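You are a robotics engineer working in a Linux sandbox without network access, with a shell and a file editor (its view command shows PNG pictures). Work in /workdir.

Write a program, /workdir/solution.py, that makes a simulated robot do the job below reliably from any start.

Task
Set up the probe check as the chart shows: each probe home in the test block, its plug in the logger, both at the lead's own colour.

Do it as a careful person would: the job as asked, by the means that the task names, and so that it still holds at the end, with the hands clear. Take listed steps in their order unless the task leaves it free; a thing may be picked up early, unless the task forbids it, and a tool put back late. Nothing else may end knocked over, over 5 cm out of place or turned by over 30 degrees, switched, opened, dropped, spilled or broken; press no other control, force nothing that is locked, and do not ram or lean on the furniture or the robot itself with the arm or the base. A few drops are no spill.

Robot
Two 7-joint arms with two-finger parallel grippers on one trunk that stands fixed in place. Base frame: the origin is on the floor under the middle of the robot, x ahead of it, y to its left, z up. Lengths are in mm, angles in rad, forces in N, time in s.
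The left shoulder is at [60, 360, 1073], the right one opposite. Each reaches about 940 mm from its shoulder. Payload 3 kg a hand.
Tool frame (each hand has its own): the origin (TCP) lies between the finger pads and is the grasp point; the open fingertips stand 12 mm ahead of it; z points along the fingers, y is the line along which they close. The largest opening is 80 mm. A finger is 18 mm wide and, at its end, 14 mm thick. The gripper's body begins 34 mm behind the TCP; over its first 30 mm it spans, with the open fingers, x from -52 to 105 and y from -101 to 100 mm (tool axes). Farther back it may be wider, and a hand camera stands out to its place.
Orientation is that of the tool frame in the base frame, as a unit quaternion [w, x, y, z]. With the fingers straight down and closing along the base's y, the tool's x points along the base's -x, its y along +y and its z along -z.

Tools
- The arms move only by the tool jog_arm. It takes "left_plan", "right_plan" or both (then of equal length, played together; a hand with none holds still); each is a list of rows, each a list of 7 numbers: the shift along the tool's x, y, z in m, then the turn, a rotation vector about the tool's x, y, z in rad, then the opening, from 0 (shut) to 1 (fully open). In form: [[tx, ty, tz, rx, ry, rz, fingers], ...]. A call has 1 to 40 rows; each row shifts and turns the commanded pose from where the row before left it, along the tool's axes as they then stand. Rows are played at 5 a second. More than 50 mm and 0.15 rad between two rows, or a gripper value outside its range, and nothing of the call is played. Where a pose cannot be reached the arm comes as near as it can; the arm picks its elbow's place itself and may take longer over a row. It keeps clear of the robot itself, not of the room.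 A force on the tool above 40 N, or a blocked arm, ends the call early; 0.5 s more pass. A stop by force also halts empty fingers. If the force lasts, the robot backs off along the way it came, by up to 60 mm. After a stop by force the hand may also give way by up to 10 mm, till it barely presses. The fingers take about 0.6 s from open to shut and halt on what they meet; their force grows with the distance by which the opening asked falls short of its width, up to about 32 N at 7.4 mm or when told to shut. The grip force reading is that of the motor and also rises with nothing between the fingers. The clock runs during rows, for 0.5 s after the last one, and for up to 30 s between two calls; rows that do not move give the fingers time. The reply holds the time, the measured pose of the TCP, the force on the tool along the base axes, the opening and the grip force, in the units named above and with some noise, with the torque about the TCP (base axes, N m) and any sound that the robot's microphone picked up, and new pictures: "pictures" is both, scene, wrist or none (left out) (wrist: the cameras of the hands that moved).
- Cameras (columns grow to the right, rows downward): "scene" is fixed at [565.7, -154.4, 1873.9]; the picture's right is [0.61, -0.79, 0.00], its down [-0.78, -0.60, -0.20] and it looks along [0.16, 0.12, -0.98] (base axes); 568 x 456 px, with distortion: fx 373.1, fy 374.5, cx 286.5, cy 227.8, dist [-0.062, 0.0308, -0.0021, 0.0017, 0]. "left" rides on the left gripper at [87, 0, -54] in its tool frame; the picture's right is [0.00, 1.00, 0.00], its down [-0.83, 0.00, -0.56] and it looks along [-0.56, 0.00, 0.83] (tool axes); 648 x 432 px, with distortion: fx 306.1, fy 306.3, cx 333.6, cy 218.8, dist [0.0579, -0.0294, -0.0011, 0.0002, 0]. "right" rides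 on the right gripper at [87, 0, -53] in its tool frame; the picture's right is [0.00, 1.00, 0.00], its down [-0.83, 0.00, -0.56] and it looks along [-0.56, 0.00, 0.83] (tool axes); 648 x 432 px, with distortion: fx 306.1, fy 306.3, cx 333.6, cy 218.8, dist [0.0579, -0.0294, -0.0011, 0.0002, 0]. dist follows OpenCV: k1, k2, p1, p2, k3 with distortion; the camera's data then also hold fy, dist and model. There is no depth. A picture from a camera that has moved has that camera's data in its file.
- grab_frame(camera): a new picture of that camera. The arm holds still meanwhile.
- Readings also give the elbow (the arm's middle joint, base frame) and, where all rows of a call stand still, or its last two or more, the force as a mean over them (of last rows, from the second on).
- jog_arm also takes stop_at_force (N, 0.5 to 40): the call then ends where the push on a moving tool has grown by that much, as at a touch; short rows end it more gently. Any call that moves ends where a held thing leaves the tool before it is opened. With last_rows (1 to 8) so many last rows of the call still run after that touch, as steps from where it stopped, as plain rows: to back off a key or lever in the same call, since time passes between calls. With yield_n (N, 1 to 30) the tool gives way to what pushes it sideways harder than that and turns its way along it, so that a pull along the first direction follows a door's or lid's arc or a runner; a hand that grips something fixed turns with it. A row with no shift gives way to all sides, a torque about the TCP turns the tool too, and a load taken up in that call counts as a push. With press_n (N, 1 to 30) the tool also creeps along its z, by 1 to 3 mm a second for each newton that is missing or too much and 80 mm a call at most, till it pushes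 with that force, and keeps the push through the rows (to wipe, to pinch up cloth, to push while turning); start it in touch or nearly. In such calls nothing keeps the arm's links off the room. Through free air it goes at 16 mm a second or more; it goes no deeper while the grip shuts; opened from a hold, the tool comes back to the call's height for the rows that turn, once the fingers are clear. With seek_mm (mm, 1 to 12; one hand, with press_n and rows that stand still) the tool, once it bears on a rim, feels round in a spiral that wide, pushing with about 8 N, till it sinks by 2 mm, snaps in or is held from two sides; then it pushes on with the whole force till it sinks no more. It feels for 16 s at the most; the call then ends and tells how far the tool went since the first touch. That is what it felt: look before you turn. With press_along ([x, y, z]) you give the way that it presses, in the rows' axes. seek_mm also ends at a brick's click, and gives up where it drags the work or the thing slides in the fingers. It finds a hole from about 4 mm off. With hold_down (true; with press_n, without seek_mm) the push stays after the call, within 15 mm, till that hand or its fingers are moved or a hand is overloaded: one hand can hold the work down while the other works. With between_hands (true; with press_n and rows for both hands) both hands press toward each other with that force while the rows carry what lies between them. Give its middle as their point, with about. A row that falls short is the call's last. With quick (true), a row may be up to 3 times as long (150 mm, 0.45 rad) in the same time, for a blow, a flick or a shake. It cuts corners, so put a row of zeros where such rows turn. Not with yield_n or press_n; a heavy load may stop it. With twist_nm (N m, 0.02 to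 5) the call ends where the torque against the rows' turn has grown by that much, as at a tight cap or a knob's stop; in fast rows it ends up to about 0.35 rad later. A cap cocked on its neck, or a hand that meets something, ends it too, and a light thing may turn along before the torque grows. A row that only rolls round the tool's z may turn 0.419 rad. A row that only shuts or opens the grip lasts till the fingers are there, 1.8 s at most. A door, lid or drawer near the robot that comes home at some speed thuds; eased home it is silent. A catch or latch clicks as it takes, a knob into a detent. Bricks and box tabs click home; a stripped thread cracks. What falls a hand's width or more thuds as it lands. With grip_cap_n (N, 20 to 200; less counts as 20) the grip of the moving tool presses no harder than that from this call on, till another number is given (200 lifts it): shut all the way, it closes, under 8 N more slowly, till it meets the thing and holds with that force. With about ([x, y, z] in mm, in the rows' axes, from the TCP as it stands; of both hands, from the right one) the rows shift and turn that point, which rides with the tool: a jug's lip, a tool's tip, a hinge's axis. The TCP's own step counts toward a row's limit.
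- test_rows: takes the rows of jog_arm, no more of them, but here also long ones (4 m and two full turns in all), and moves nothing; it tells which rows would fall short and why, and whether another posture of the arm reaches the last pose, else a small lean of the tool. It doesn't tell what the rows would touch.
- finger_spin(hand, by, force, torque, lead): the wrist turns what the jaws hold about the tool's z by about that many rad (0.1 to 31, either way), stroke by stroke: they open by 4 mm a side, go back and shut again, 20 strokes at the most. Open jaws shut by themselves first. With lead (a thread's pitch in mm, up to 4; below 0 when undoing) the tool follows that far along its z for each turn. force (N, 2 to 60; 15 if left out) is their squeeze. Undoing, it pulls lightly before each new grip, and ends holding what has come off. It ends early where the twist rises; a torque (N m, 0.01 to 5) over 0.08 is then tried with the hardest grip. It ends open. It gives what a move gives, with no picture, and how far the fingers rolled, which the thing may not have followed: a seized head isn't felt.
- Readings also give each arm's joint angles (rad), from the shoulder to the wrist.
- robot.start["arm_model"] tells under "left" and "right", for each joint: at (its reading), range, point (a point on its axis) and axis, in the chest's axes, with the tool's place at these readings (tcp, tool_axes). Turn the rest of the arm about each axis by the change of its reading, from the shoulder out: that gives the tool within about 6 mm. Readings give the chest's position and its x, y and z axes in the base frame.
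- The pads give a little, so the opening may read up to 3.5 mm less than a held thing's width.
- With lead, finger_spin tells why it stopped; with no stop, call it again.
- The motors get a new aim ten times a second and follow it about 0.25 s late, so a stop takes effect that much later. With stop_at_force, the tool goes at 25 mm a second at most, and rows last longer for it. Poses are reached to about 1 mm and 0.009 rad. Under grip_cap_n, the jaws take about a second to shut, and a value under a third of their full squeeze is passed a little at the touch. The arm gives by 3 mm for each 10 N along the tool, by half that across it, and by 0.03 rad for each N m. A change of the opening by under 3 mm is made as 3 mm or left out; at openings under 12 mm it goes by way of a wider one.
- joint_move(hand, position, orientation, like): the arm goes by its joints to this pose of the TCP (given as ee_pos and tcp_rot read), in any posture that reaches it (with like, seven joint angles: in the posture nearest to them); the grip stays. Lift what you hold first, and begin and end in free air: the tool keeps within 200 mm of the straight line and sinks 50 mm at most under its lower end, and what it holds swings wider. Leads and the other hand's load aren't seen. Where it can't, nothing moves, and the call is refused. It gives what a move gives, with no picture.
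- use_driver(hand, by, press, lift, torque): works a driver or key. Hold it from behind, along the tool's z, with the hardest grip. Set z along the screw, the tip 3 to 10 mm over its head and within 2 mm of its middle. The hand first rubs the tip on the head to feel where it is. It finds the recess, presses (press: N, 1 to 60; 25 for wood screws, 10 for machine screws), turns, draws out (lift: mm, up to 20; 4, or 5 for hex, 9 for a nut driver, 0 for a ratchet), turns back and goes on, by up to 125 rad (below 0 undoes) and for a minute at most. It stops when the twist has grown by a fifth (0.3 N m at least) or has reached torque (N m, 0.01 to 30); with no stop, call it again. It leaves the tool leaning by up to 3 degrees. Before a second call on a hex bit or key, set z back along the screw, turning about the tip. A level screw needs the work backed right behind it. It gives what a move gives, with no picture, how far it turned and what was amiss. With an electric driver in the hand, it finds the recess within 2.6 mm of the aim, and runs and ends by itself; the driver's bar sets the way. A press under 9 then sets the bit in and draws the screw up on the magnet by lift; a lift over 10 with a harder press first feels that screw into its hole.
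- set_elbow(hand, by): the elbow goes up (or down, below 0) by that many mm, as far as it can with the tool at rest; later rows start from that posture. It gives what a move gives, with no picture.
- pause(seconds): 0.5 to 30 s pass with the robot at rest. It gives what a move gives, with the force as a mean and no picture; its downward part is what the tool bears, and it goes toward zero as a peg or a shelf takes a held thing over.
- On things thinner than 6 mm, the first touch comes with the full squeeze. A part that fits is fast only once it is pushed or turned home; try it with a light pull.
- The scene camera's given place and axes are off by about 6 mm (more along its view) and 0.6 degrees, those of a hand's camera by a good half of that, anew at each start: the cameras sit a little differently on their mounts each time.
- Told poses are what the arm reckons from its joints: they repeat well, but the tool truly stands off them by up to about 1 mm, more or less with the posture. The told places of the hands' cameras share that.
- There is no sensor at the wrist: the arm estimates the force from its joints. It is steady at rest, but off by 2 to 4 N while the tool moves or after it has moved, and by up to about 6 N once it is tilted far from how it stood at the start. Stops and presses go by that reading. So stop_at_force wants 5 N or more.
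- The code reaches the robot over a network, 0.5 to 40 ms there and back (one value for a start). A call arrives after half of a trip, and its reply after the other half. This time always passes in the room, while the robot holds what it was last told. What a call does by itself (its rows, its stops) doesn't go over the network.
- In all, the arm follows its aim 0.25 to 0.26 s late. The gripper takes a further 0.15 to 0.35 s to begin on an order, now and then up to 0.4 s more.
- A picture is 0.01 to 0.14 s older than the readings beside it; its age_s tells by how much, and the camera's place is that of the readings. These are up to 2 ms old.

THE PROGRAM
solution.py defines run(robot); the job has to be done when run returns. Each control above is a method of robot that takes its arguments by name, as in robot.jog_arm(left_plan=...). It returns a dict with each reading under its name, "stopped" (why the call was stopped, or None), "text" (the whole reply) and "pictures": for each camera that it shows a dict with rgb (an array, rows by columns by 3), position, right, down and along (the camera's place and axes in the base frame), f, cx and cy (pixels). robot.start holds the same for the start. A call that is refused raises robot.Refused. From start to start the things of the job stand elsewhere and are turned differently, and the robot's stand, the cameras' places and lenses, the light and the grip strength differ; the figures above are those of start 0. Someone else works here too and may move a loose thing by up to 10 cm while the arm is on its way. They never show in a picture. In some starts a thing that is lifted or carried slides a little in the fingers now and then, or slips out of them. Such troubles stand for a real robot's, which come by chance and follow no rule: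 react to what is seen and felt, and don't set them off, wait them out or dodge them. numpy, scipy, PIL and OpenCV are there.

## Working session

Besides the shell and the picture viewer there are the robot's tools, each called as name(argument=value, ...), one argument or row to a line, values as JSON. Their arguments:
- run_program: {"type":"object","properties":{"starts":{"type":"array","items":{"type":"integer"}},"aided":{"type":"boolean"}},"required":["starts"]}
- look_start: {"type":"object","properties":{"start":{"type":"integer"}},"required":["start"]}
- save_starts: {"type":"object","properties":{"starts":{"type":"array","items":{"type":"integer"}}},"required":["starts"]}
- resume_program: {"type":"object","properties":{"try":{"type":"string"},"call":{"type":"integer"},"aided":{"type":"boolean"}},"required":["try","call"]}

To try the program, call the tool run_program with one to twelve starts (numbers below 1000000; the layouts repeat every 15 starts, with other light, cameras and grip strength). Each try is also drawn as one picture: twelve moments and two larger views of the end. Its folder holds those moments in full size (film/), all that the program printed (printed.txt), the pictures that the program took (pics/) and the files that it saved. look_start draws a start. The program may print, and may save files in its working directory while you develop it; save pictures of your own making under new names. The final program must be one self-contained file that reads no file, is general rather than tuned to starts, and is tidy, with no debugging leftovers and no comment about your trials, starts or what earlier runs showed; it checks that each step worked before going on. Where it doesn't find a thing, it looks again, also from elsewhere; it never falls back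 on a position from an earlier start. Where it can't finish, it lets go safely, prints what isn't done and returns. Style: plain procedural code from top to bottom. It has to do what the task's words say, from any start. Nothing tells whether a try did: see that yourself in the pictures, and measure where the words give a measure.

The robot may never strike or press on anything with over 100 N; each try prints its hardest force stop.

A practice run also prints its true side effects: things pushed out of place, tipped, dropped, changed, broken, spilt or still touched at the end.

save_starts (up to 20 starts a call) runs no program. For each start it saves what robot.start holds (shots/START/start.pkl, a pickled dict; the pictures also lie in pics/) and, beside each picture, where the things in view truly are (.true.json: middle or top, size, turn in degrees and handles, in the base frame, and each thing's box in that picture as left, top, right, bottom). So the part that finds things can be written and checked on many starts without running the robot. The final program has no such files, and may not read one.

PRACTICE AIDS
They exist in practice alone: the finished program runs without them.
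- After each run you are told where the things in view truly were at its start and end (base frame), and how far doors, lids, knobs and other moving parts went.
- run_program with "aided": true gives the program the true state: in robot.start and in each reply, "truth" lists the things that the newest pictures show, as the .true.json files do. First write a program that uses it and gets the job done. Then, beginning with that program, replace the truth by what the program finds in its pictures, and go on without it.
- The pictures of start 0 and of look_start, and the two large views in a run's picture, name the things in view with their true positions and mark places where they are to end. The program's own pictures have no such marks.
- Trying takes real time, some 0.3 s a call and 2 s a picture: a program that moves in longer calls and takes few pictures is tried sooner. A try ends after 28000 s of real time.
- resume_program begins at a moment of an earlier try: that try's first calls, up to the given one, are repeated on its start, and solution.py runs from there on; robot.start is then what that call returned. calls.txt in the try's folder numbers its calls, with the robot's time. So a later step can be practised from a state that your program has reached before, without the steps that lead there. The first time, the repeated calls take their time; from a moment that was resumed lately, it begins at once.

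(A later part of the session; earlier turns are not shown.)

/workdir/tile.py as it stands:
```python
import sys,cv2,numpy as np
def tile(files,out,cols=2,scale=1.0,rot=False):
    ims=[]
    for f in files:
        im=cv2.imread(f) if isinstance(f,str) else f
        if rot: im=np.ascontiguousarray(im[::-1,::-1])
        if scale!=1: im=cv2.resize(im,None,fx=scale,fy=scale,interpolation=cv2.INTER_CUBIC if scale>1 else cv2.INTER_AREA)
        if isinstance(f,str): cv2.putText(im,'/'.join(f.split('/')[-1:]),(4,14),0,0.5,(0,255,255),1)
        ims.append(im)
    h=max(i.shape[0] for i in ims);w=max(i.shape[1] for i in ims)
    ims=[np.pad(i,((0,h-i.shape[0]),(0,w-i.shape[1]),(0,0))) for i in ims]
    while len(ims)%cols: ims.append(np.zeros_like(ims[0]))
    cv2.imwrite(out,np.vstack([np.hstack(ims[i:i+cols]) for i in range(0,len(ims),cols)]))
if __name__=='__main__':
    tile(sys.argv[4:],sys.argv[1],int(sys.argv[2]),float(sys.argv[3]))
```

```bash
cd /workdir && cat dev/p4_seat.py
```

```text
# ---------------------------------------------------------------- laying a lead out

def hanging(hand, points, height):
    """The pose of the hand from which a lead hangs down over each point."""
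    points = np.asarray(points, float)
    yaw = bearing(hand, points)
    far = ramp(np.hypot(points[..., 0] - 60.0, points[..., 1] - 360.0 * SIDE[hand]), 550, 810)
    positions = points[..., :2] + (58 - 18 * far)[..., None] * direction(yaw)[..., :2]
    return (np.concatenate([positions, np.full_like(yaw, TABLE + height)[..., None]], -1),
            np.stack(np.broadcast_arrays(yaw, (20 + 33 * far) * DEG, 0.0), -1))


def free_spot(colour, spare):
    """A clear place for the plug on its socket's side, well out but within the cord's reach and the hand's spare reach."""
    side, row, seat = SIDE[seating_hand("probe", colour)], world["rows"]["probe"], seated_pose("probe", colour)
    taken = world["clutter"].astype(np.float32)
    thick = cv2.morphologyEx(taken, cv2.MORPH_OPEN, np.ones((4, 4), np.uint8))
    x, out, away = PLAN[..., 0] - row[0], side * (PLAN[..., 1] - row[1]), np.linalg.norm(PLAN - seat[:3] + [30, 0, 0], axis=2)
    cost = 30 * cv2.GaussianBlur(taken + 3 * thick, (0, 0), 12) + 3 * ramp(out, 240, 150) + 1.5 * ramp(out, 400, 100)
    cost += 8 * ramp(away + 0.25 * x, 240, 320) + 2 * ramp(away, 190, 120) + 2 * ramp(x, -80, -130)
    cost += 4 * ramp(x, 0, 80) * ramp(out, 270, 200) + 100 * ((out < 60) | (away > 320) | (x < -125) | (spare < 5))
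    spot = PLAN[np.unravel_index(cost.argmin(), cost.shape)]
    note("spot", spot, cost.min().round(1))  #DEBUG
    return np.r_[spot[:2], TABLE + ENDS["plug"]["radius"], 35 * DEG * side, 0.0]


def lay_out(hand, colour):
    """Hoists the lead clear of the others by its probe and lays the plug down on its socket's side."""
    position, angles = tool_pose(hand)
    along = direction(35 * DEG * SIDE[seating_hand("probe", colour)])
    spot = free_spot(colour, spare_reach(hand, *hanging(hand, PLAN + 25 * along, 500)))
    plug = world["ends"].get(("plug", colour), position)
    start, landing = np.array([min(plug[0], 790), plug[1]]), spot[:3] + 25 * along
    over = [hanging(hand, [min(start[0], 660), start[1]], 500)] if hand != seating_hand("probe", colour) else []
    legs = [(22, 0, [([*position[:2], TABLE + 130], angles), ([min(position[0], 760), position[1], TABLE + 220], angles),
                     hanging(hand, start, 400), hanging(hand, start, 500)]),
            (20, 3, over + [hanging(hand, landing, 500)]),
            (14, 0, [hanging(hand, landing, 410), hanging(hand, landing - 90 * along, 330)]),
            (20, 0, [([*(seated_pose("probe", colour)[:2] - [80, 0]), TABLE + 150], (0, 12 * DEG, 0))])]
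    for step, rest, path in legs:
        if move(hand, *path, step=step, rest=rest)["stopped"] or not holds(hand):
            return False
        if FILM: film(hand)  #DEBUG
    world["ends"]["plug", colour] = spot
    return True


def lift_off(hand):
    position, angles = tool_pose(hand)
    move(hand, (position - 50 * orientation(angles)[:, 2], angles), step=15)


def put_down(hand, kind, colour, held):
    """Lays the held end where it can be taken well."""
    pose = seated_pose(kind, colour)
    pose = np.r_[pose[:3] - 55 * direction(pose[3]), pose[3], 0.0]
    if kind == "plug":
        pose = free_spot(colour, spare_reach(hand, PLAN + 12 * UP, np.array([0.0, 12 * DEG, 0.0])) - 15)
    turned = np.pi * (held[1][0] > 0)
    for turn in np.array([0, 30, -30, 60, -60, 90, -90]) * DEG:
        angles = np.array([wrist_yaw(hand, pose[:3], pose[3] + turn + turned), 12 * DEG, 0.0])
        position = np.r_[(pose[:3] - orientation(angles) @ held[0])[:2], TABLE + 15.5]
        if spare_reach(hand, position, angles) > 5:
            break
    use(hand)
    move(hand, *route(hand, position + 30 * UP, angles, TABLE + 130), step=20)
    move(hand, (position, angles), step=5, rest=1, stop_at_force=8)
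    move(hand, opening=23, rest=3)
    lift_off(hand)
    world["ends"][kind, colour] = np.r_[pose[:2], TABLE + ENDS[kind]["radius"], pose[3] + turn, 0.0]


# ---------------------------------------------------------------- pushing an end home

def bear_down(hand, kind):
    """Presses down with the hand, and a little against the way that the ends are pushed in. Returns whether it bears."""
    way = unit(-UP - 0.25 * row_axes(world["rows"][kind])[0]) @ orientation(tool_pose(hand)[1])
    return move(hand, rest=7, press_n=26, press_along=way.tolist(), hold_down=True)[hand + "_wrist_force"][2] > 15


def steady(hand, kind, colour):
    """Presses down on the block or the logger with shut fingers, leaning away from the hand at the socket."""
    side, row = SIDE[hand], world["rows"][kind]
    axes = row_axes(row)
    for apart, pitch, back in ((142, 0, 28), (150, 0, 18), (165, 0, 18), (182, 12, 18), (182, 24, 18)):
        along = min(side * (socket_place(kind, colour) - row[:3]) @ axes[1] + apart, 128)
        angles = np.array([row[3], pitch * DEG, -side * np.interp(along, [-10, 70, 128], [28, 33, 43]) * DEG])
        tips = hand_points([0.0])[0, :8] @ orientation(angles).T
        position = row[:3] + [back, side * along, UNITS[kind]["top"]] @ axes - tips[tips[:, 2] < tips[:, 2].min() + 1].mean(0)
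        if clearance((position + 10 * UP)[None], angles[None], [0.0])[0] > 7 and spare_reach(hand, position, angles) > 12:
            break
    note("steady", position, apart, pitch, back, spare_reach(hand, position, angles))  #DEBUG
    world["parked"][hand], away = False, -orientation(angles)[:, 2]
    move(hand, *route(hand, position + 80 * away, angles), (position + 10 * UP + 6 * side * axes[1], angles), opening=0, rest=1)
    move(hand, (position + 4 * UP, angles), (position - 6 * UP, angles), step=4, stop_at_force=7)
    return bear_down(hand, kind) and abs(tool_pose(hand)[0][2] - position[2]) < 5


def stand_back(hand):
    position, angles = tool_pose(hand)
    move(hand, (position + 20 * UP, angles), (position + 20 * UP - 90 * orientation(angles)[:, 2], angles), step=20)


def before_socket(hand, kind, colour, held, depth, rise=0.0):
    """The hand's pose that puts the tip of the held end this deep into its socket."""
    seat, roll = seated_pose(kind, colour), seating_roll(hand, kind, colour, held) or 0.0
    centre = seat[:3] + (depth - ENDS[kind]["pin"]) * direction(seat[3]) + (ENDS[kind]["aim"] + rise) * UP
    return holding_pose(held, centre, seat[3], roll)


def tip_offset(hand, kind, colour, held):
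    """Where the held end's tip is from the mouth of its socket: in, to the left, up."""
    pose = held_pose(hand, held)
    tip = pose[:3] + (ENDS[kind]["half"] + ENDS[kind]["pin"]) * direction(pose[3], pose[4])
    return row_axes(world["rows"][kind]) @ (tip - socket_place(kind, colour) - ENDS[kind]["aim"] * UP)


def shifted(hand, kind, shift):
    """The hand's present pose, shifted along the axes of the row of sockets."""
    position, angles = tool_pose(hand)
    return position + np.asarray(shift) @ row_axes(world["rows"][kind]), angles


def felt(hand, kind):
    return row_axes(world["rows"][kind]) @ world["reading"][hand + "_wrist_force"]


def see_row(hand, kind, *path, **options):
    """Moves the hand and sees anew where the sockets are. Returns the view."""
    view = look(hand, *path, **options)
    fit = fit_row(view, kind)
    note("row", fit and (fit[0] - world["rows"][kind], len(fit[1][0])))  #DEBUG
    if fit:
        world["rows"][kind] = fit[0]
    return view


def sight(hand, kind, held, *path, **options):
    """Moves the held end and sees anew where the sockets are and how it is held. Returns the hold."""
    return check_hold(hand, kind, held, see_row(hand, kind, *path, **options)) or held


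def enter(hand, kind, colour, held):
    """Lines the held end up and puts its tip into the socket. Returns whether it is in, and the hold."""
    path = [before_socket(hand, kind, colour, held, -24, 25), before_socket(hand, kind, colour, held, -24)]
    for aim in ((0, 0), (0, 0.9), (0, -0.9), (0.9, 0), (-0.9, 0)):
        for depth in (-15, -12, -12):
            held = sight(hand, kind, held, *path, before_socket(hand, kind, colour, held, depth), step=10)
            tag("near")  #DEBUG
            path, askew = [], held_pose(hand, held)[3:] - [world["rows"][kind][3], 0.0]
            note("offset", tip_offset(hand, kind, colour, held), askew / DEG)  #DEBUG
            if not holds(hand) or seating_roll(hand, kind, colour, held) is None:
                return False, held
            if np.abs(askew).max() < 0.9 * DEG:
                break
        held = sight(hand, kind, held, shifted(hand, kind, [-8, *aim] - tip_offset(hand, kind, colour, held)), step=4)
        tag("near")  #DEBUG
        for depth in (-5, -2):
            note("offset", tip_offset(hand, kind, colour, held))  #DEBUG
            move(hand, shifted(hand, kind, [depth, *aim] - tip_offset(hand, kind, colour, held)), rest=1)
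        offset = tip_offset(hand, kind, colour, held)
        note("offset", offset)  #DEBUG
        held = sight(hand, kind, held, shifted(hand, kind, ([6, *aim] - offset) * [1, 0.5, 0.5]), step=3, stop_at_force=18)
        tag("entered")  #DEBUG
        depth = tip_offset(hand, kind, colour, held)[0]
        note("entered", tip_offset(hand, kind, colour, held))  #DEBUG
        if holds(hand) and depth > 2.5:
            return True, held
        move(hand, shifted(hand, kind, [-18 - depth, 0, 0]), step=5)
    return False, held


def push_step(hand, kind, shift, steadied):
    """Pushes a little farther, with the other hand bearing down if it is to. Returns whether something snapped."""
    if steadied and felt(OTHER[hand], kind)[2] < 15:
        bear_down(OTHER[hand], kind)
    return "snap" in move(hand, shifted(hand, kind, shift), step=3.2, rest=1)["text"]


def push(hand, kind, colour, held, steadied):
    """Pushes the end on until it snaps, or only until it stays put if nothing steadies the socket. Returns whether it snapped."""
    shape, calm = ENDS[kind], felt(hand, kind) * [kind == "probe", 0.5, 0.5]
    aside = np.array([0.0, np.clip((shape["half"] + shape["pin"]) * held_pose(hand, held)[4], -2.0, 2.0)])
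    nudges = [(0.0, 1.2), (0.0, -2.4), (0.9, 1.2), (-1.8, 0.0)]
    move(hand, shifted(hand, kind, [0.0, *aside]))
    for _ in range(36):
        depth, force = tip_offset(hand, kind, colour, held)[0], felt(hand, kind) - calm
        if depth > shape["pin"] + (8 if steadied else -8) or force[0] < -26 or not holds(hand):
            break
        if depth < shape["free"] - 3 and force[0] < -6.5:
            if not nudges:
                break
            note("! catch", round(depth))  #DEBUG
            move(hand, shifted(hand, kind, [-7, 0, 0]), shifted(hand, kind, [-7, *nudges.pop(0)]), rest=1)
            continue
        aside = np.clip(0.12 * (force[1:] - np.clip(force[1:], -1.5, 1.5)), -0.7, 0.7)
        if push_step(hand, kind, [4.5 if depth < shape["free"] - 2 else 3.0, *aside], steadied):
            note("pushed", tip_offset(hand, kind, colour, held))  #DEBUG
            return True
    note("not snapped", tip_offset(hand, kind, colour, held))  #DEBUG
    return False


def standing_out(view, kind, colour):
    """How far the end stands out from its home in the socket, or None if it is not seen there."""
    seat = seated_pose(kind, colour)
    outs = np.arange(-5.0, ENDS[kind]["pin"], 0.5)
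    trials = combinations(outs, [-1, 0, 1], [-1.5, 0]) * [-1, 1, 1]
    poses = np.c_[seat[:3] + trials @ row_axes(world["rows"][kind]), np.broadcast_to(seat[3:], (len(trials), 2))]
    marks = end_outline(kind)
    score = end_score(view, colour, kind, poses)
    note("stands out", -trials[score.argmax()], score.max().round(2), "outline", -trials[outline_score(view, marks[marks[:, 4] < 2], poses).argmax()])  #DEBUG
    return -trials[score.argmax(), 0] if score.max() > 0.8 else None


def press_home(kind, colour):
    """Pushes an end that stands part way in its socket home from behind, the fingers astride its cord."""
    hand = seating_hand(kind, colour)

    def behind(gap, rise=0.0):
        row = world["rows"][kind]
        return socket_place(kind, colour) + [-2 * ENDS[kind]["half"] - 10 - gap, 0, 5 + rise] @ row_axes(row), (row[3], 6 * DEG, 0)

    use(hand)
    out = standing_out(see_row(hand, kind, *route(hand, *behind(5, 55)), opening=50), kind, colour)
    tag("part")  #DEBUG
    if out is None:
        return False
    steady(OTHER[hand], kind, colour)
    move(hand, behind(out + 5, 30), opening=21, rest=2)
    move(hand, behind(out + 5), step=6, rest=1, stop_at_force=9)
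    move(hand, behind(out + 4), opening=9.5, rest=4)
    look(hand)  #DEBUG
    tag("astride")  #DEBUG
    snapped = False
    for _ in range(16):
        gap = (behind(0)[0] - tool_pose(hand)[0]) @ direction(world["rows"][kind][3])
        snapped = push_step(hand, kind, [3, 0, 0], True)
        if snapped or gap < -7 or felt(hand, kind)[0] < -25:
            break
    note("pressed", snapped, gap)  #DEBUG
    move(hand, shifted(hand, kind, [-5, 0, 0]), opening=20, rest=3)
    stand_back(OTHER[hand])
    lift_off(hand)
    return snapped


def seat(hand, kind, colour, held):
    """Brings the held end to its socket and seats it. Returns whether it snapped home, and the last hold."""
    high = before_socket(hand, kind, colour, held, -30, 65)
    lane = socket_place("probe", colour) + [-90, 40 * SIDE[hand], 0]
    path = route(hand, [*lane[:2], high[0][2] + 15], high[1], high[0][2] + 15) if kind == "plug" else route(hand, *high, TABLE + 110)
    held = sight(hand, kind, held, *path, high, step=22)
    tag("high")  #DEBUG
    if not holds(hand) or seating_roll(hand, kind, colour, held) is None:
        return False, held
    steadied = hand == seating_hand(kind, colour)
    if steadied and not steady(OTHER[hand], kind, colour):
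        stand_back(OTHER[hand])
        held = sight(hand, kind, held)
        steady(OTHER[hand], kind, colour)
    for _ in range(3):
        entered, held = enter(hand, kind, colour, held)
        snapped = stays = entered and push(hand, kind, colour, held, steadied)
        if entered and not snapped:
            held = sight(hand, kind, held)
            tag("deep"); note("! deep", tip_offset(hand, kind, colour, held)[0].round())  #DEBUG
            stays = not steadied and holds(hand) and tip_offset(hand, kind, colour, held)[0] > ENDS[kind]["free"] + 2
        if stays or not entered or not holds(hand):
            break
        move(hand, shifted(hand, kind, [-15 - tip_offset(hand, kind, colour, held)[0], 0, 0]), step=5)
    if stays:
        move(hand, opening=18.5, rest=3)
    if steadied:
        stand_back(OTHER[hand])
    if stays:
        lift_off(hand)
    if snapped: standing_out(see_row(hand, kind, opening=50), kind, colour); tag("seated")  #DEBUG
    return snapped or stays and (press_home(kind, colour) or press_home(kind, colour)), held


# ---------------------------------------------------------------- the job

def connect(kind, colour):
    """Finds an end, takes it and seats it, trying again where a step fails. Returns whether it is home."""
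    laid, pose = kind == "plug", world["ends"].get((kind, colour))
    for _ in range(6):
        pose = search_end(kind, colour) if pose is None else pose
        if pose is None:
            return False
        grasp, pose = take(kind, colour, pose), None
        if not grasp:
            continue
        hand, held = grasp
        if not laid and held[1][0] < 0:
            laid = lay_out(hand, colour)
        if holds(hand) and seating_roll(hand, kind, colour, held) is not None:
            snapped, held = seat(hand, kind, colour, held)
            if snapped:
                return True
        if holds(hand):
            put_down(hand, kind, colour, held)
            pose = world["ends"][kind, colour]
        else:
            note("LOST", kind, colour)  #DEBUG
            world["ends"][kind, colour] = np.r_[tool_pose(hand)[0], 0.0, 0.0]
    return False


def run(robot):
    world.update(robot=robot, reading=robot.start, grip={hand: 1.0 for hand in SIDE}, parked={hand: False for hand in SIDE},
                 fix={hand: np.zeros(6) for hand in SIDE}, table={}, home=[], ends={}, wall=np.full(750, 1100.0),
                 clutter=np.ones(PLAN.shape[:2]))
    if not resumed():  #DEBUG
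        locate_units()
        for hand in SIDE:
            calibrate(hand)
            survey(hand)
    colours = sorted(COLOURS, key=lambda colour: world["ends"].get(("probe", colour), [1e3])[0])
    colours = world.setdefault("colours", colours)  #DEBUG
    for colour in colours[:LIMIT]:
        if ("probe", colour) not in world["home"]:
            begin("probe", colour)  #DEBUG
            survey(seating_hand("probe", colour), colour)
            if connect("probe", colour):
                world["home"].append(("probe", colour))
    begin("survey", "")  #DEBUG
    for hand in SIDE:
        survey(hand)
    outermost = world["order"]["probe"][::7]
    for colour in sorted(colours[::-1], key=lambda colour: colour in outermost):
        if ("probe", colour) in world["home"] and ("plug", colour) not in world["home"]:
            begin("plug", colour)  #DEBUG
            if connect("plug", colour):
                world["home"].append(("plug", colour))
    final_views()  #DEBUG
    for hand in SIDE:
        park(hand)
    print(len(world["home"]), "home")
```

```bash
cd /workdir && cat dev/debug.py dev/sum.py dev/notes.sh dev/view.py; ls runs
```

```text
import pickle, os
np.set_printoptions(precision=2, suppress=True, linewidth=250)
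LOG = []
OUT = []
STATE = {}
LIMIT = 8
CAP = 1700
FILM = False
RESUME = None
def resumed():
    if RESUME:
        state = pickle.loads(pickle.load(open(RESUME[0] + "/state.pkl", "rb"))[RESUME[1]])
        world.update(state)
    return bool(RESUME)
def note(*words):
    OUT.append(f"[{world.get('calls', 0)}] " + " ".join(str(w) for w in words))
    if words[0] == "=====":
        STATE[world["calls"]] = pickle.dumps({k: v for k, v in world.items() if k not in ("robot", "reading", "views")})
def begin(kind, colour):
    world["job"] = (kind, colour)
    note("=====", kind, colour, world["reading"]["t"])
JOINTS = []
def trace(hand, reading, path):
    world["calls"] = world.get("calls", 0) + 1
    extra = " | ".join(l for l in reading["text"].split("\n") if not l.startswith(("left_", "right_", "chest", "t:", "left joints", "right joints")))
    p, a = tool_pose(hand)
    if reading["t"] > CAP:
        raise SystemExit("cap")
    JOINTS.append((world["calls"], reading["left_joint angles"], reading["right_joint angles"], reading["left_opening"], reading["right_opening"]))
    err = np.round(p - path[-1][0], 1) if len(path) else ""
    other = "left" if hand == "right" else "right"
    hold = f"H{reading[other + '_wrist_force']}" if np.linalg.norm(reading[other + "_wrist_force"]) > 8 else ""
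    note("   ", hand[0], reading["t"], p.round(1), (a / DEG).round(1), "err", err, "F", reading[hand + "_wrist_force"], hold, "o", reading[hand + "_opening"], extra[:260])
def keep(hand, reading):
    LOG.append(dict(call=world["calls"], hand=hand, pic=reading["pictures"][hand], truth=reading.get("truth"), pose=tool_pose(hand), opening=reading[hand + "_opening"],
                    fix=world["fix"][hand], table=world["table"].get(hand), rows=dict(world.get("rows", {})), order=world.get("order"), job=world.get("job"), held=world.get("held"), home=set(world.get("home", ()))))
def film(hand):
    reading = world["robot"].grab_frame(camera="scene")
    world["calls"] += 1
    LOG.append(dict(call=world["calls"], hand=hand, pic=reading["pictures"]["scene"], truth=reading.get("truth"), job=world.get("job"), tag="film"))
    note("film", [(t["name"], t["centre"]) for t in reading.get("truth", []) if t["name"].startswith(world["job"][1] + " p")])
def final_views():
    begin("check", "")
    for hand in SIDE:
        use(hand)
        for kind in UNITS:
            for dx, dz, pitch in ((-45, 75, 6), (-30, 130, 0)):
                view = see_row(hand, kind, *route(hand, world["rows"][kind][:3] + [dx, 60 * SIDE[hand], dz], (0, pitch * DEG, 0)), opening=80)
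                tag("after")
                note("outs", kind, [(c, standing_out(view, kind, c)) for c in world["order"][kind]])
def tag(name):
    LOG[-1]["tag"] = name
def finish():
    pickle.dump(LOG, open("log.pkl", "wb"))
    pickle.dump(JOINTS, open("joints.pkl", "wb"))
    pickle.dump(STATE, open("state.pkl", "wb"))
    open("notes.txt", "w").write("\n".join(OUT))
_run = run
def run(robot):
    try:
        _run(robot)
    finally:
        finish()
import sys,re,glob
for run in sys.argv[1:]:
    print('##',run)
    line='';
    for l in open(run+'/notes.txt'):
        l=re.sub(r' +',' ',l.strip()); c=l.split(']')[0][1:]
        if '=====' in l:
            if line: print(line)
            w=l.split(); line=f"{c}@{float(w[-1]):.0f} {w[2]} {w[3] if len(w)>4 else ''}:"; continue
        if '] hover' in l: line+=' h'
        elif '] spot' in l: line+=' spot'+l.split('spot')[1].replace('. ',' ').replace(' 743.]',']').replace('[ ','[').replace(' ',',').strip(',')
        elif '] entered' in l: line+=' e'+f"{float(l.split('[')[2].split()[0]):.0f}"
        elif '] row None' in l: line+=' R?'
        elif '] hold' in l and float(l.split()[-1])<=0.6: line+=' H?'
        elif '] pushed' in l: line+=' SNAP'+f"{float(l.split('[')[2].split()[0]):.0f}"
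        elif '] not snapped' in l: line+=' no'+f"{float(l.split('[')[2].split()[0]):.0f}"
        elif '] pressed' in l: line+=' P'+l.split()[2][0]+f"{float(l.split()[3]):.0f}"
        elif '] steady' in l: line+=' st'
        elif 'LOST' in l: line+=' LOST'+c
        elif '] !' in l: line+=' '+l.split('] ')[1]
        else:
            for k,v in(('leant','LEANT'),('blocked','BLOCK'),('limit at','F40'),('thud','THUD'),('out of reach','reach'),('left the','DROP'),('slip','SLIP')):
                if k in l: line+=f' {v}{c}'
    print(line)
#!/bin/bash
# notes.sh run from to [width]
awk -F'[][]' -v a=$2 -v b=$3 '$2>=a && $2<=b' $1/notes.txt | grep -v "plan .* 10[0-9][0-9]\.[0-9] shift" | sed -E 's/stops so far: [0-9]+, the hardest at [0-9]+ N( \| )?//; s/the force on the tool changed by as much as was asked.*/TOUCH/; s/ +/ /g; s/\[ /[/g; s/ \]/]/g; s/array//' | cut -c1-${4:-210}
import sys,pickle,cv2,numpy as np
sys.path.insert(0,'/workdir')
from tile import tile
# view.py run cols scale filter...   filter: tag[:kind[:colour]] or call number
L=pickle.load(open(sys.argv[1]+'/log.pkl','rb'))
ims=[]
for l in L:
    job=l['job'] or ('','')
    ok=False
    for f in sys.argv[4:]:
        if f.isdigit(): ok|=l['call']==int(f)
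        else:
            p=(f.split(':')+['',''])[:3]
            ok|=(l.get('tag') in p[0].split(',')) and (not p[1] or job[0]==p[1]) and (not p[2] or job[1] in p[2].split(','))
    if ok:
        im=np.ascontiguousarray(np.asarray(l['pic']['rgb'])[:,:,::-1]).copy()
        cv2.putText(im,f"{l['call']} {l.get('tag')} {job[0]} {job[1]} {l['hand']}",(4,20),0,0.7,(0,255,255),2)
        ims.append(im)
print(len(ims))
tile(ims,'/workdir/pics/a.png',int(sys.argv[2]),float(sys.argv[3]))
002_start0
003_start0
003_start3
004_start0
005_start0
006_start0
007_start0
008_start0
009_start0
009_start1
009_start2
009_start3
009_start4
009_start5
009_start6
009_start7
010_start10
010_start11
010_start12
010_start13
010_start14
010_start8
010_start9
011_start1
011_start8
012_start8
013_start16
013_start21
013_start23
013_start27
014_start27
015_start21
016_start30
016_start31
016_start32
016_start33
016_start36
016_start38
016_start42
016_start44
```

```bash
cd /workdir && python dev/sum.py runs/016* | sed -E 's/ ! posture [-0-9.]+ [-0-9.]+//g'; ls runs/016_start30
```

```text
## runs/016_start30
19@53 probe orange: h spot[590,-380],0.3 st e5 SNAP40
53@125 probe green: h spot[582,292],0.9 st e6 SNAP41
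88@198 probe purple: h spot[582,-254],2.8 e6 no33 ! deep 31.0 st PT-0
135@300 probe yellow: h spot[652,224],1.8 e6 no34 ! deep 34.0 st PT1
182@404 probe red: h spot[602,352],0.2 st e6 ! catch 17 ! catch 19 ! catch 16 ! catch 22 no20 ! deep 21.0 e5 SNAP40
239@515 probe brown: h spot[680,-288],0.7 st e6 SNAP40
274@591 probe white: h spot[662,-214],3.3 e7 no32 ! deep 31.0 st PT2
320@696 probe blue:
329@724 survey :
335@744 plug white: h st e5 SNAP15
359@796 plug brown: h st e5 SNAP15
383@851 plug yellow: h st e4 SNAP15
407@910 plug purple: h st R? e9 SNAP15
431@969 plug green: h st e5 SNAP15
456@1029 plug red: h st e6 SNAP16
480@1086 plug orange: h st e5 SNAP15
505@1141 check :
## runs/016_start31
19@54 probe orange: h spot[588,-370],0.9 st e5 SNAP40
53@126 probe green: h spot[590,304],1.1 st e5 SNAP40
88@201 probe yellow: h spot[586,202],3.7 e6 no31 ! deep 31.0 st PT-1
135@301 probe purple: h spot[604,-270],0.7 e6 no34 ! deep 31.0 st PT1
182@407 probe brown: h spot[694,-274],0.9 st e6 SNAP40
217@484 probe red: h spot[598,366],0.3 st e1 e6 SNAP40
259@577 probe blue: h spot[644,232],2.6 e7 no31 ! deep 28.0 st PT3
308@681 probe white: h spot[676,-200],3.8 e7 ! catch 18 no33 ! deep 31.0 st PT3
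359@791 survey :
366@815 plug white: h st e5 SNAP15
389@866 plug blue: h st e5 SNAP15
414@928 plug brown: h st e5 SNAP15
439@986 plug purple: h st e5 SNAP15
463@1043 plug yellow: h st e5 SNAP15
489@1102 plug green: h st H? H? e4 H? LOST507
520@1190 plug red: THUD522
542@1261 plug orange: h st e5 SNAP16
568@1324 check : R? R? R? R?
## runs/016_start32
19@54 probe green: h spot[588,298],0.9 st e5 SNAP40
54@129 probe orange: h spot[592,-374],0.5 st e5 SNAP39
89@209 probe yellow: h spot[592,198],3.1 THUD98 e5 no32 ! deep 32.0 st PT0
135@308 probe purple: h spot[584,-288],2.4 e5 no33 ! deep 30.0 st PT2
185@419 probe brown: h spot[696,-276],0.8 st e5 SNAP40
220@495 probe red: h spot[598,362],0.2 st e6 SNAP41
256@578 probe blue: h spot[670,206],3.7 e6 ! catch 21 no32 ! deep 25.0 e5 no34 ! deep 30.0 st PT1
324@713 probe white: h spot[596,-178],5.8 e7 no32 ! deep 31.0 st PT1
370@816 survey :
377@837 plug white: h st e4 SNAP19
402@895 plug blue: h st e5 SNAP16
426@949 plug brown: h st e5 SNAP15
451@1006 plug purple: h st e5 SNAP16
475@1062 plug yellow: h st e5 SNAP15
500@1120 plug green: h st e5 SNAP15
524@1177 plug red:
541@1232 plug orange: h st R? e4 SNAP14
565@1288 check :
## runs/016_start33
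19@55 probe orange: h spot[686,-246],1.6 st e5 SNAP40
53@126 probe green: h spot[586,394],1.4 st e6 SNAP40
88@203 probe yellow: h spot[588,284],3.5 e6 no32 ! deep 32.0 st PT-0
135@304 probe purple: h spot[600,-246],0.4 e6 no32 ! deep 32.0 st F40179 F40185 PT-0
188@420 probe red: h spot[604,456],0.2 st e7 SNAP41
223@501 probe brown: h spot[638,-150],1.4 st R? e6 SNAP40
259@579 probe white: h spot[626,-106],3.9 e6 no32 ! deep 31.0 st DROP299 PT-0
307@688 probe blue: h spot[626,250],9.4 R? R? e5 no31 ! deep 28.0 st PT1
356@800 survey :
362@820 plug blue: h st e6 SNAP15
387@882 plug white: h st e5 SNAP15
412@941 plug brown: h spot[752,-138],4.7 h st e6 SNAP16
445@1018 plug purple: h st e6 SNAP16
469@1075 plug yellow: h st e5 SNAP15
493@1131 plug green: h st e2 e4 SNAP15
524@1200 plug red: h st e4 SNAP13
547@1254 plug orange: h st e5 SNAP16
571@1309 check :
## runs/016_start36
19@54 probe orange: h spot[586,-384],2.1 st e5 SNAP40
53@128 probe green: h spot[588,244],1.8 st e5 SNAP40
89@204 probe purple: h spot[586,-278],5.0 e6 ! catch 21 no34 ! deep 25.0 e5 ! catch 21 no32 ! deep 25.0 e7 ! catch 22 no31 ! deep 24.0 h st e5 ! catch 20 ! catch 21 ! catch 22 ! catch 22 SNAP37
203@411 probe yellow: h spot[658,176],1.4 e6 no32 ! deep 32.0 st PT3
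249@518 probe red: h spot[614,306],0.2 st e6 SNAP41
284@595 probe brown: h spot[676,-350],0.6 st e5 SNAP41
319@673 probe white: h spot[642,-234],5.9 e5 ! catch 22 ! catch 21 no33 ! deep 34.0 st PT3
369@783 probe blue: h spot[666,210],2.8 e6 no32 ! deep 29.0 st PT0
418@900 survey :
424@920 plug blue: h st e5 SNAP15
449@978 plug white: h st e5 SNAP15
473@1036 plug brown: h st e5 SNAP15
497@1088 plug yellow: h st e5 SNAP15
522@1142 plug purple: h st e5 SNAP15
546@1198 plug green: h st e5 SNAP15
571@1256 plug red: h st R? e5 SNAP15
595@1310 plug orange: h st e4 SNAP15
620@1366 check :
## runs/016_start38
19@54 probe orange: h spot[584,-390],1.8 st e7 SNAP42
53@127 probe green: h spot[588,220],2.0 st e6 SNAP41
88@203 probe purple: h spot[586,-270],3.2 e7 ! catch 21 no33 ! deep 26.0 e5 ! catch 20 no32 ! deep 26.0 e6 ! catch 21 no31 ! deep 25.0 h h st e9 SNAP43
199@426 probe yellow: h spot[626,250],1.0 e6 no32 ! deep 33.0 st PT-4
245@533 probe red: h spot[606,350],0.2 st e5 SNAP39
280@612 probe brown: h spot[680,-300],0.7 st R? e7 SNAP40
315@691 probe blue: h spot[574,296],3.9 R? e6 no33 ! deep 29.0 st PT1
364@802 probe white: h spot[658,-218],3.3 e6 no33 ! deep 32.0 st PT0
409@915 survey :
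416@937 plug white: h st e4 SNAP15
439@986 plug blue: h st e5 SNAP16
463@1040 plug brown: h st e5 SNAP15
488@1096 plug yellow: h st e5 SNAP15
513@1153 plug purple: h st e5 SNAP15
538@1210 plug green: h H? st e5 SNAP15
563@1274 plug red:
575@1340 plug orange: h st R? e5 SNAP15
600@1398 check :
## runs/016_start42
19@53 probe green: h spot[590,260],1.5 st e5 SNAP40
54@126 probe orange: h spot[588,-350],1.4 st e6 ! catch 17 ! catch 16 SNAP40
94@210 probe purple: h spot[590,-258],4.6 e5 no32 ! deep 30.0 st PT1
140@311 probe yellow: h spot[660,196],1.9 e5 no34 ! deep 33.0 st PT3
187@416 probe red: h spot[690,292],0.4 st e5 SNAP40
222@492 probe brown: h spot[692,-318],0.9 st e6 SNAP41
257@572 probe white: h spot[644,-232],5.8 e5 ! catch 22 ! catch 21 no33 ! deep 34.0 st PT3
310@684 probe blue: h spot[596,278],0.6 e6 no34 ! deep 28.0 st F40356 F40362 F40368 F40370 PF2 st PF15 LOST392 h
413@946 survey :
419@965 plug white: h st e5 SNAP16
442@1015 plug brown: h st e5 SNAP15
466@1069 plug yellow: h st e5 SNAP15
491@1126 plug purple: h st e6 SNAP16
516@1185 plug green: h st e5 SNAP16
541@1242 plug red: h st e4 SNAP13
564@1295 plug orange: h st e6 SNAP16
588@1349 check :
## runs/016_start44
19@53 probe green: h spot[656,332],1.6 st e7 SNAP40
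54@128 probe orange: h spot[584,-298],1.8 st R? e6 SNAP41
89@207 probe purple: h spot[592,-196],3.0 h st e5 ! catch 21 ! catch 21 SNAP38
140@321 probe yellow: h spot[624,252],2.2 e5 no34 ! deep 34.0 st PT3
185@424 probe red: h spot[602,410],0.2 st e6 ! catch 17 ! catch 13 SNAP40
225@510 probe brown: h spot[684,-238],0.7 st e6 ! catch 16 ! catch 15 SNAP40
266@595 probe white: h spot[680,-158],3.8 e6 ! catch 22 no34 ! deep 33.0 st PT1
314@701 probe blue: h spot[600,272],4.8 R? e6 no32 ! deep 31.0 st PT2
362@809 survey :
368@829 plug blue: h st e5 SNAP13
392@892 plug white: h F40396 spot[728,-186],5.1 h st e5 SNAP15
427@974 plug brown: h st e5 SNAP16
451@1028 plug yellow: h st e5 SNAP15
476@1084 plug purple: h st e4 SNAP14
500@1141 plug green: h st e6 SNAP16
525@1198 plug red: h st e4 SNAP12
548@1253 plug orange: h st R? R? R? e5 SNAP15
573@1313 check :
calls.txt
film
film.png
joints.pkl
log.pkl
notes.txt
pics
printed.txt
solution.py
state.pkl
```

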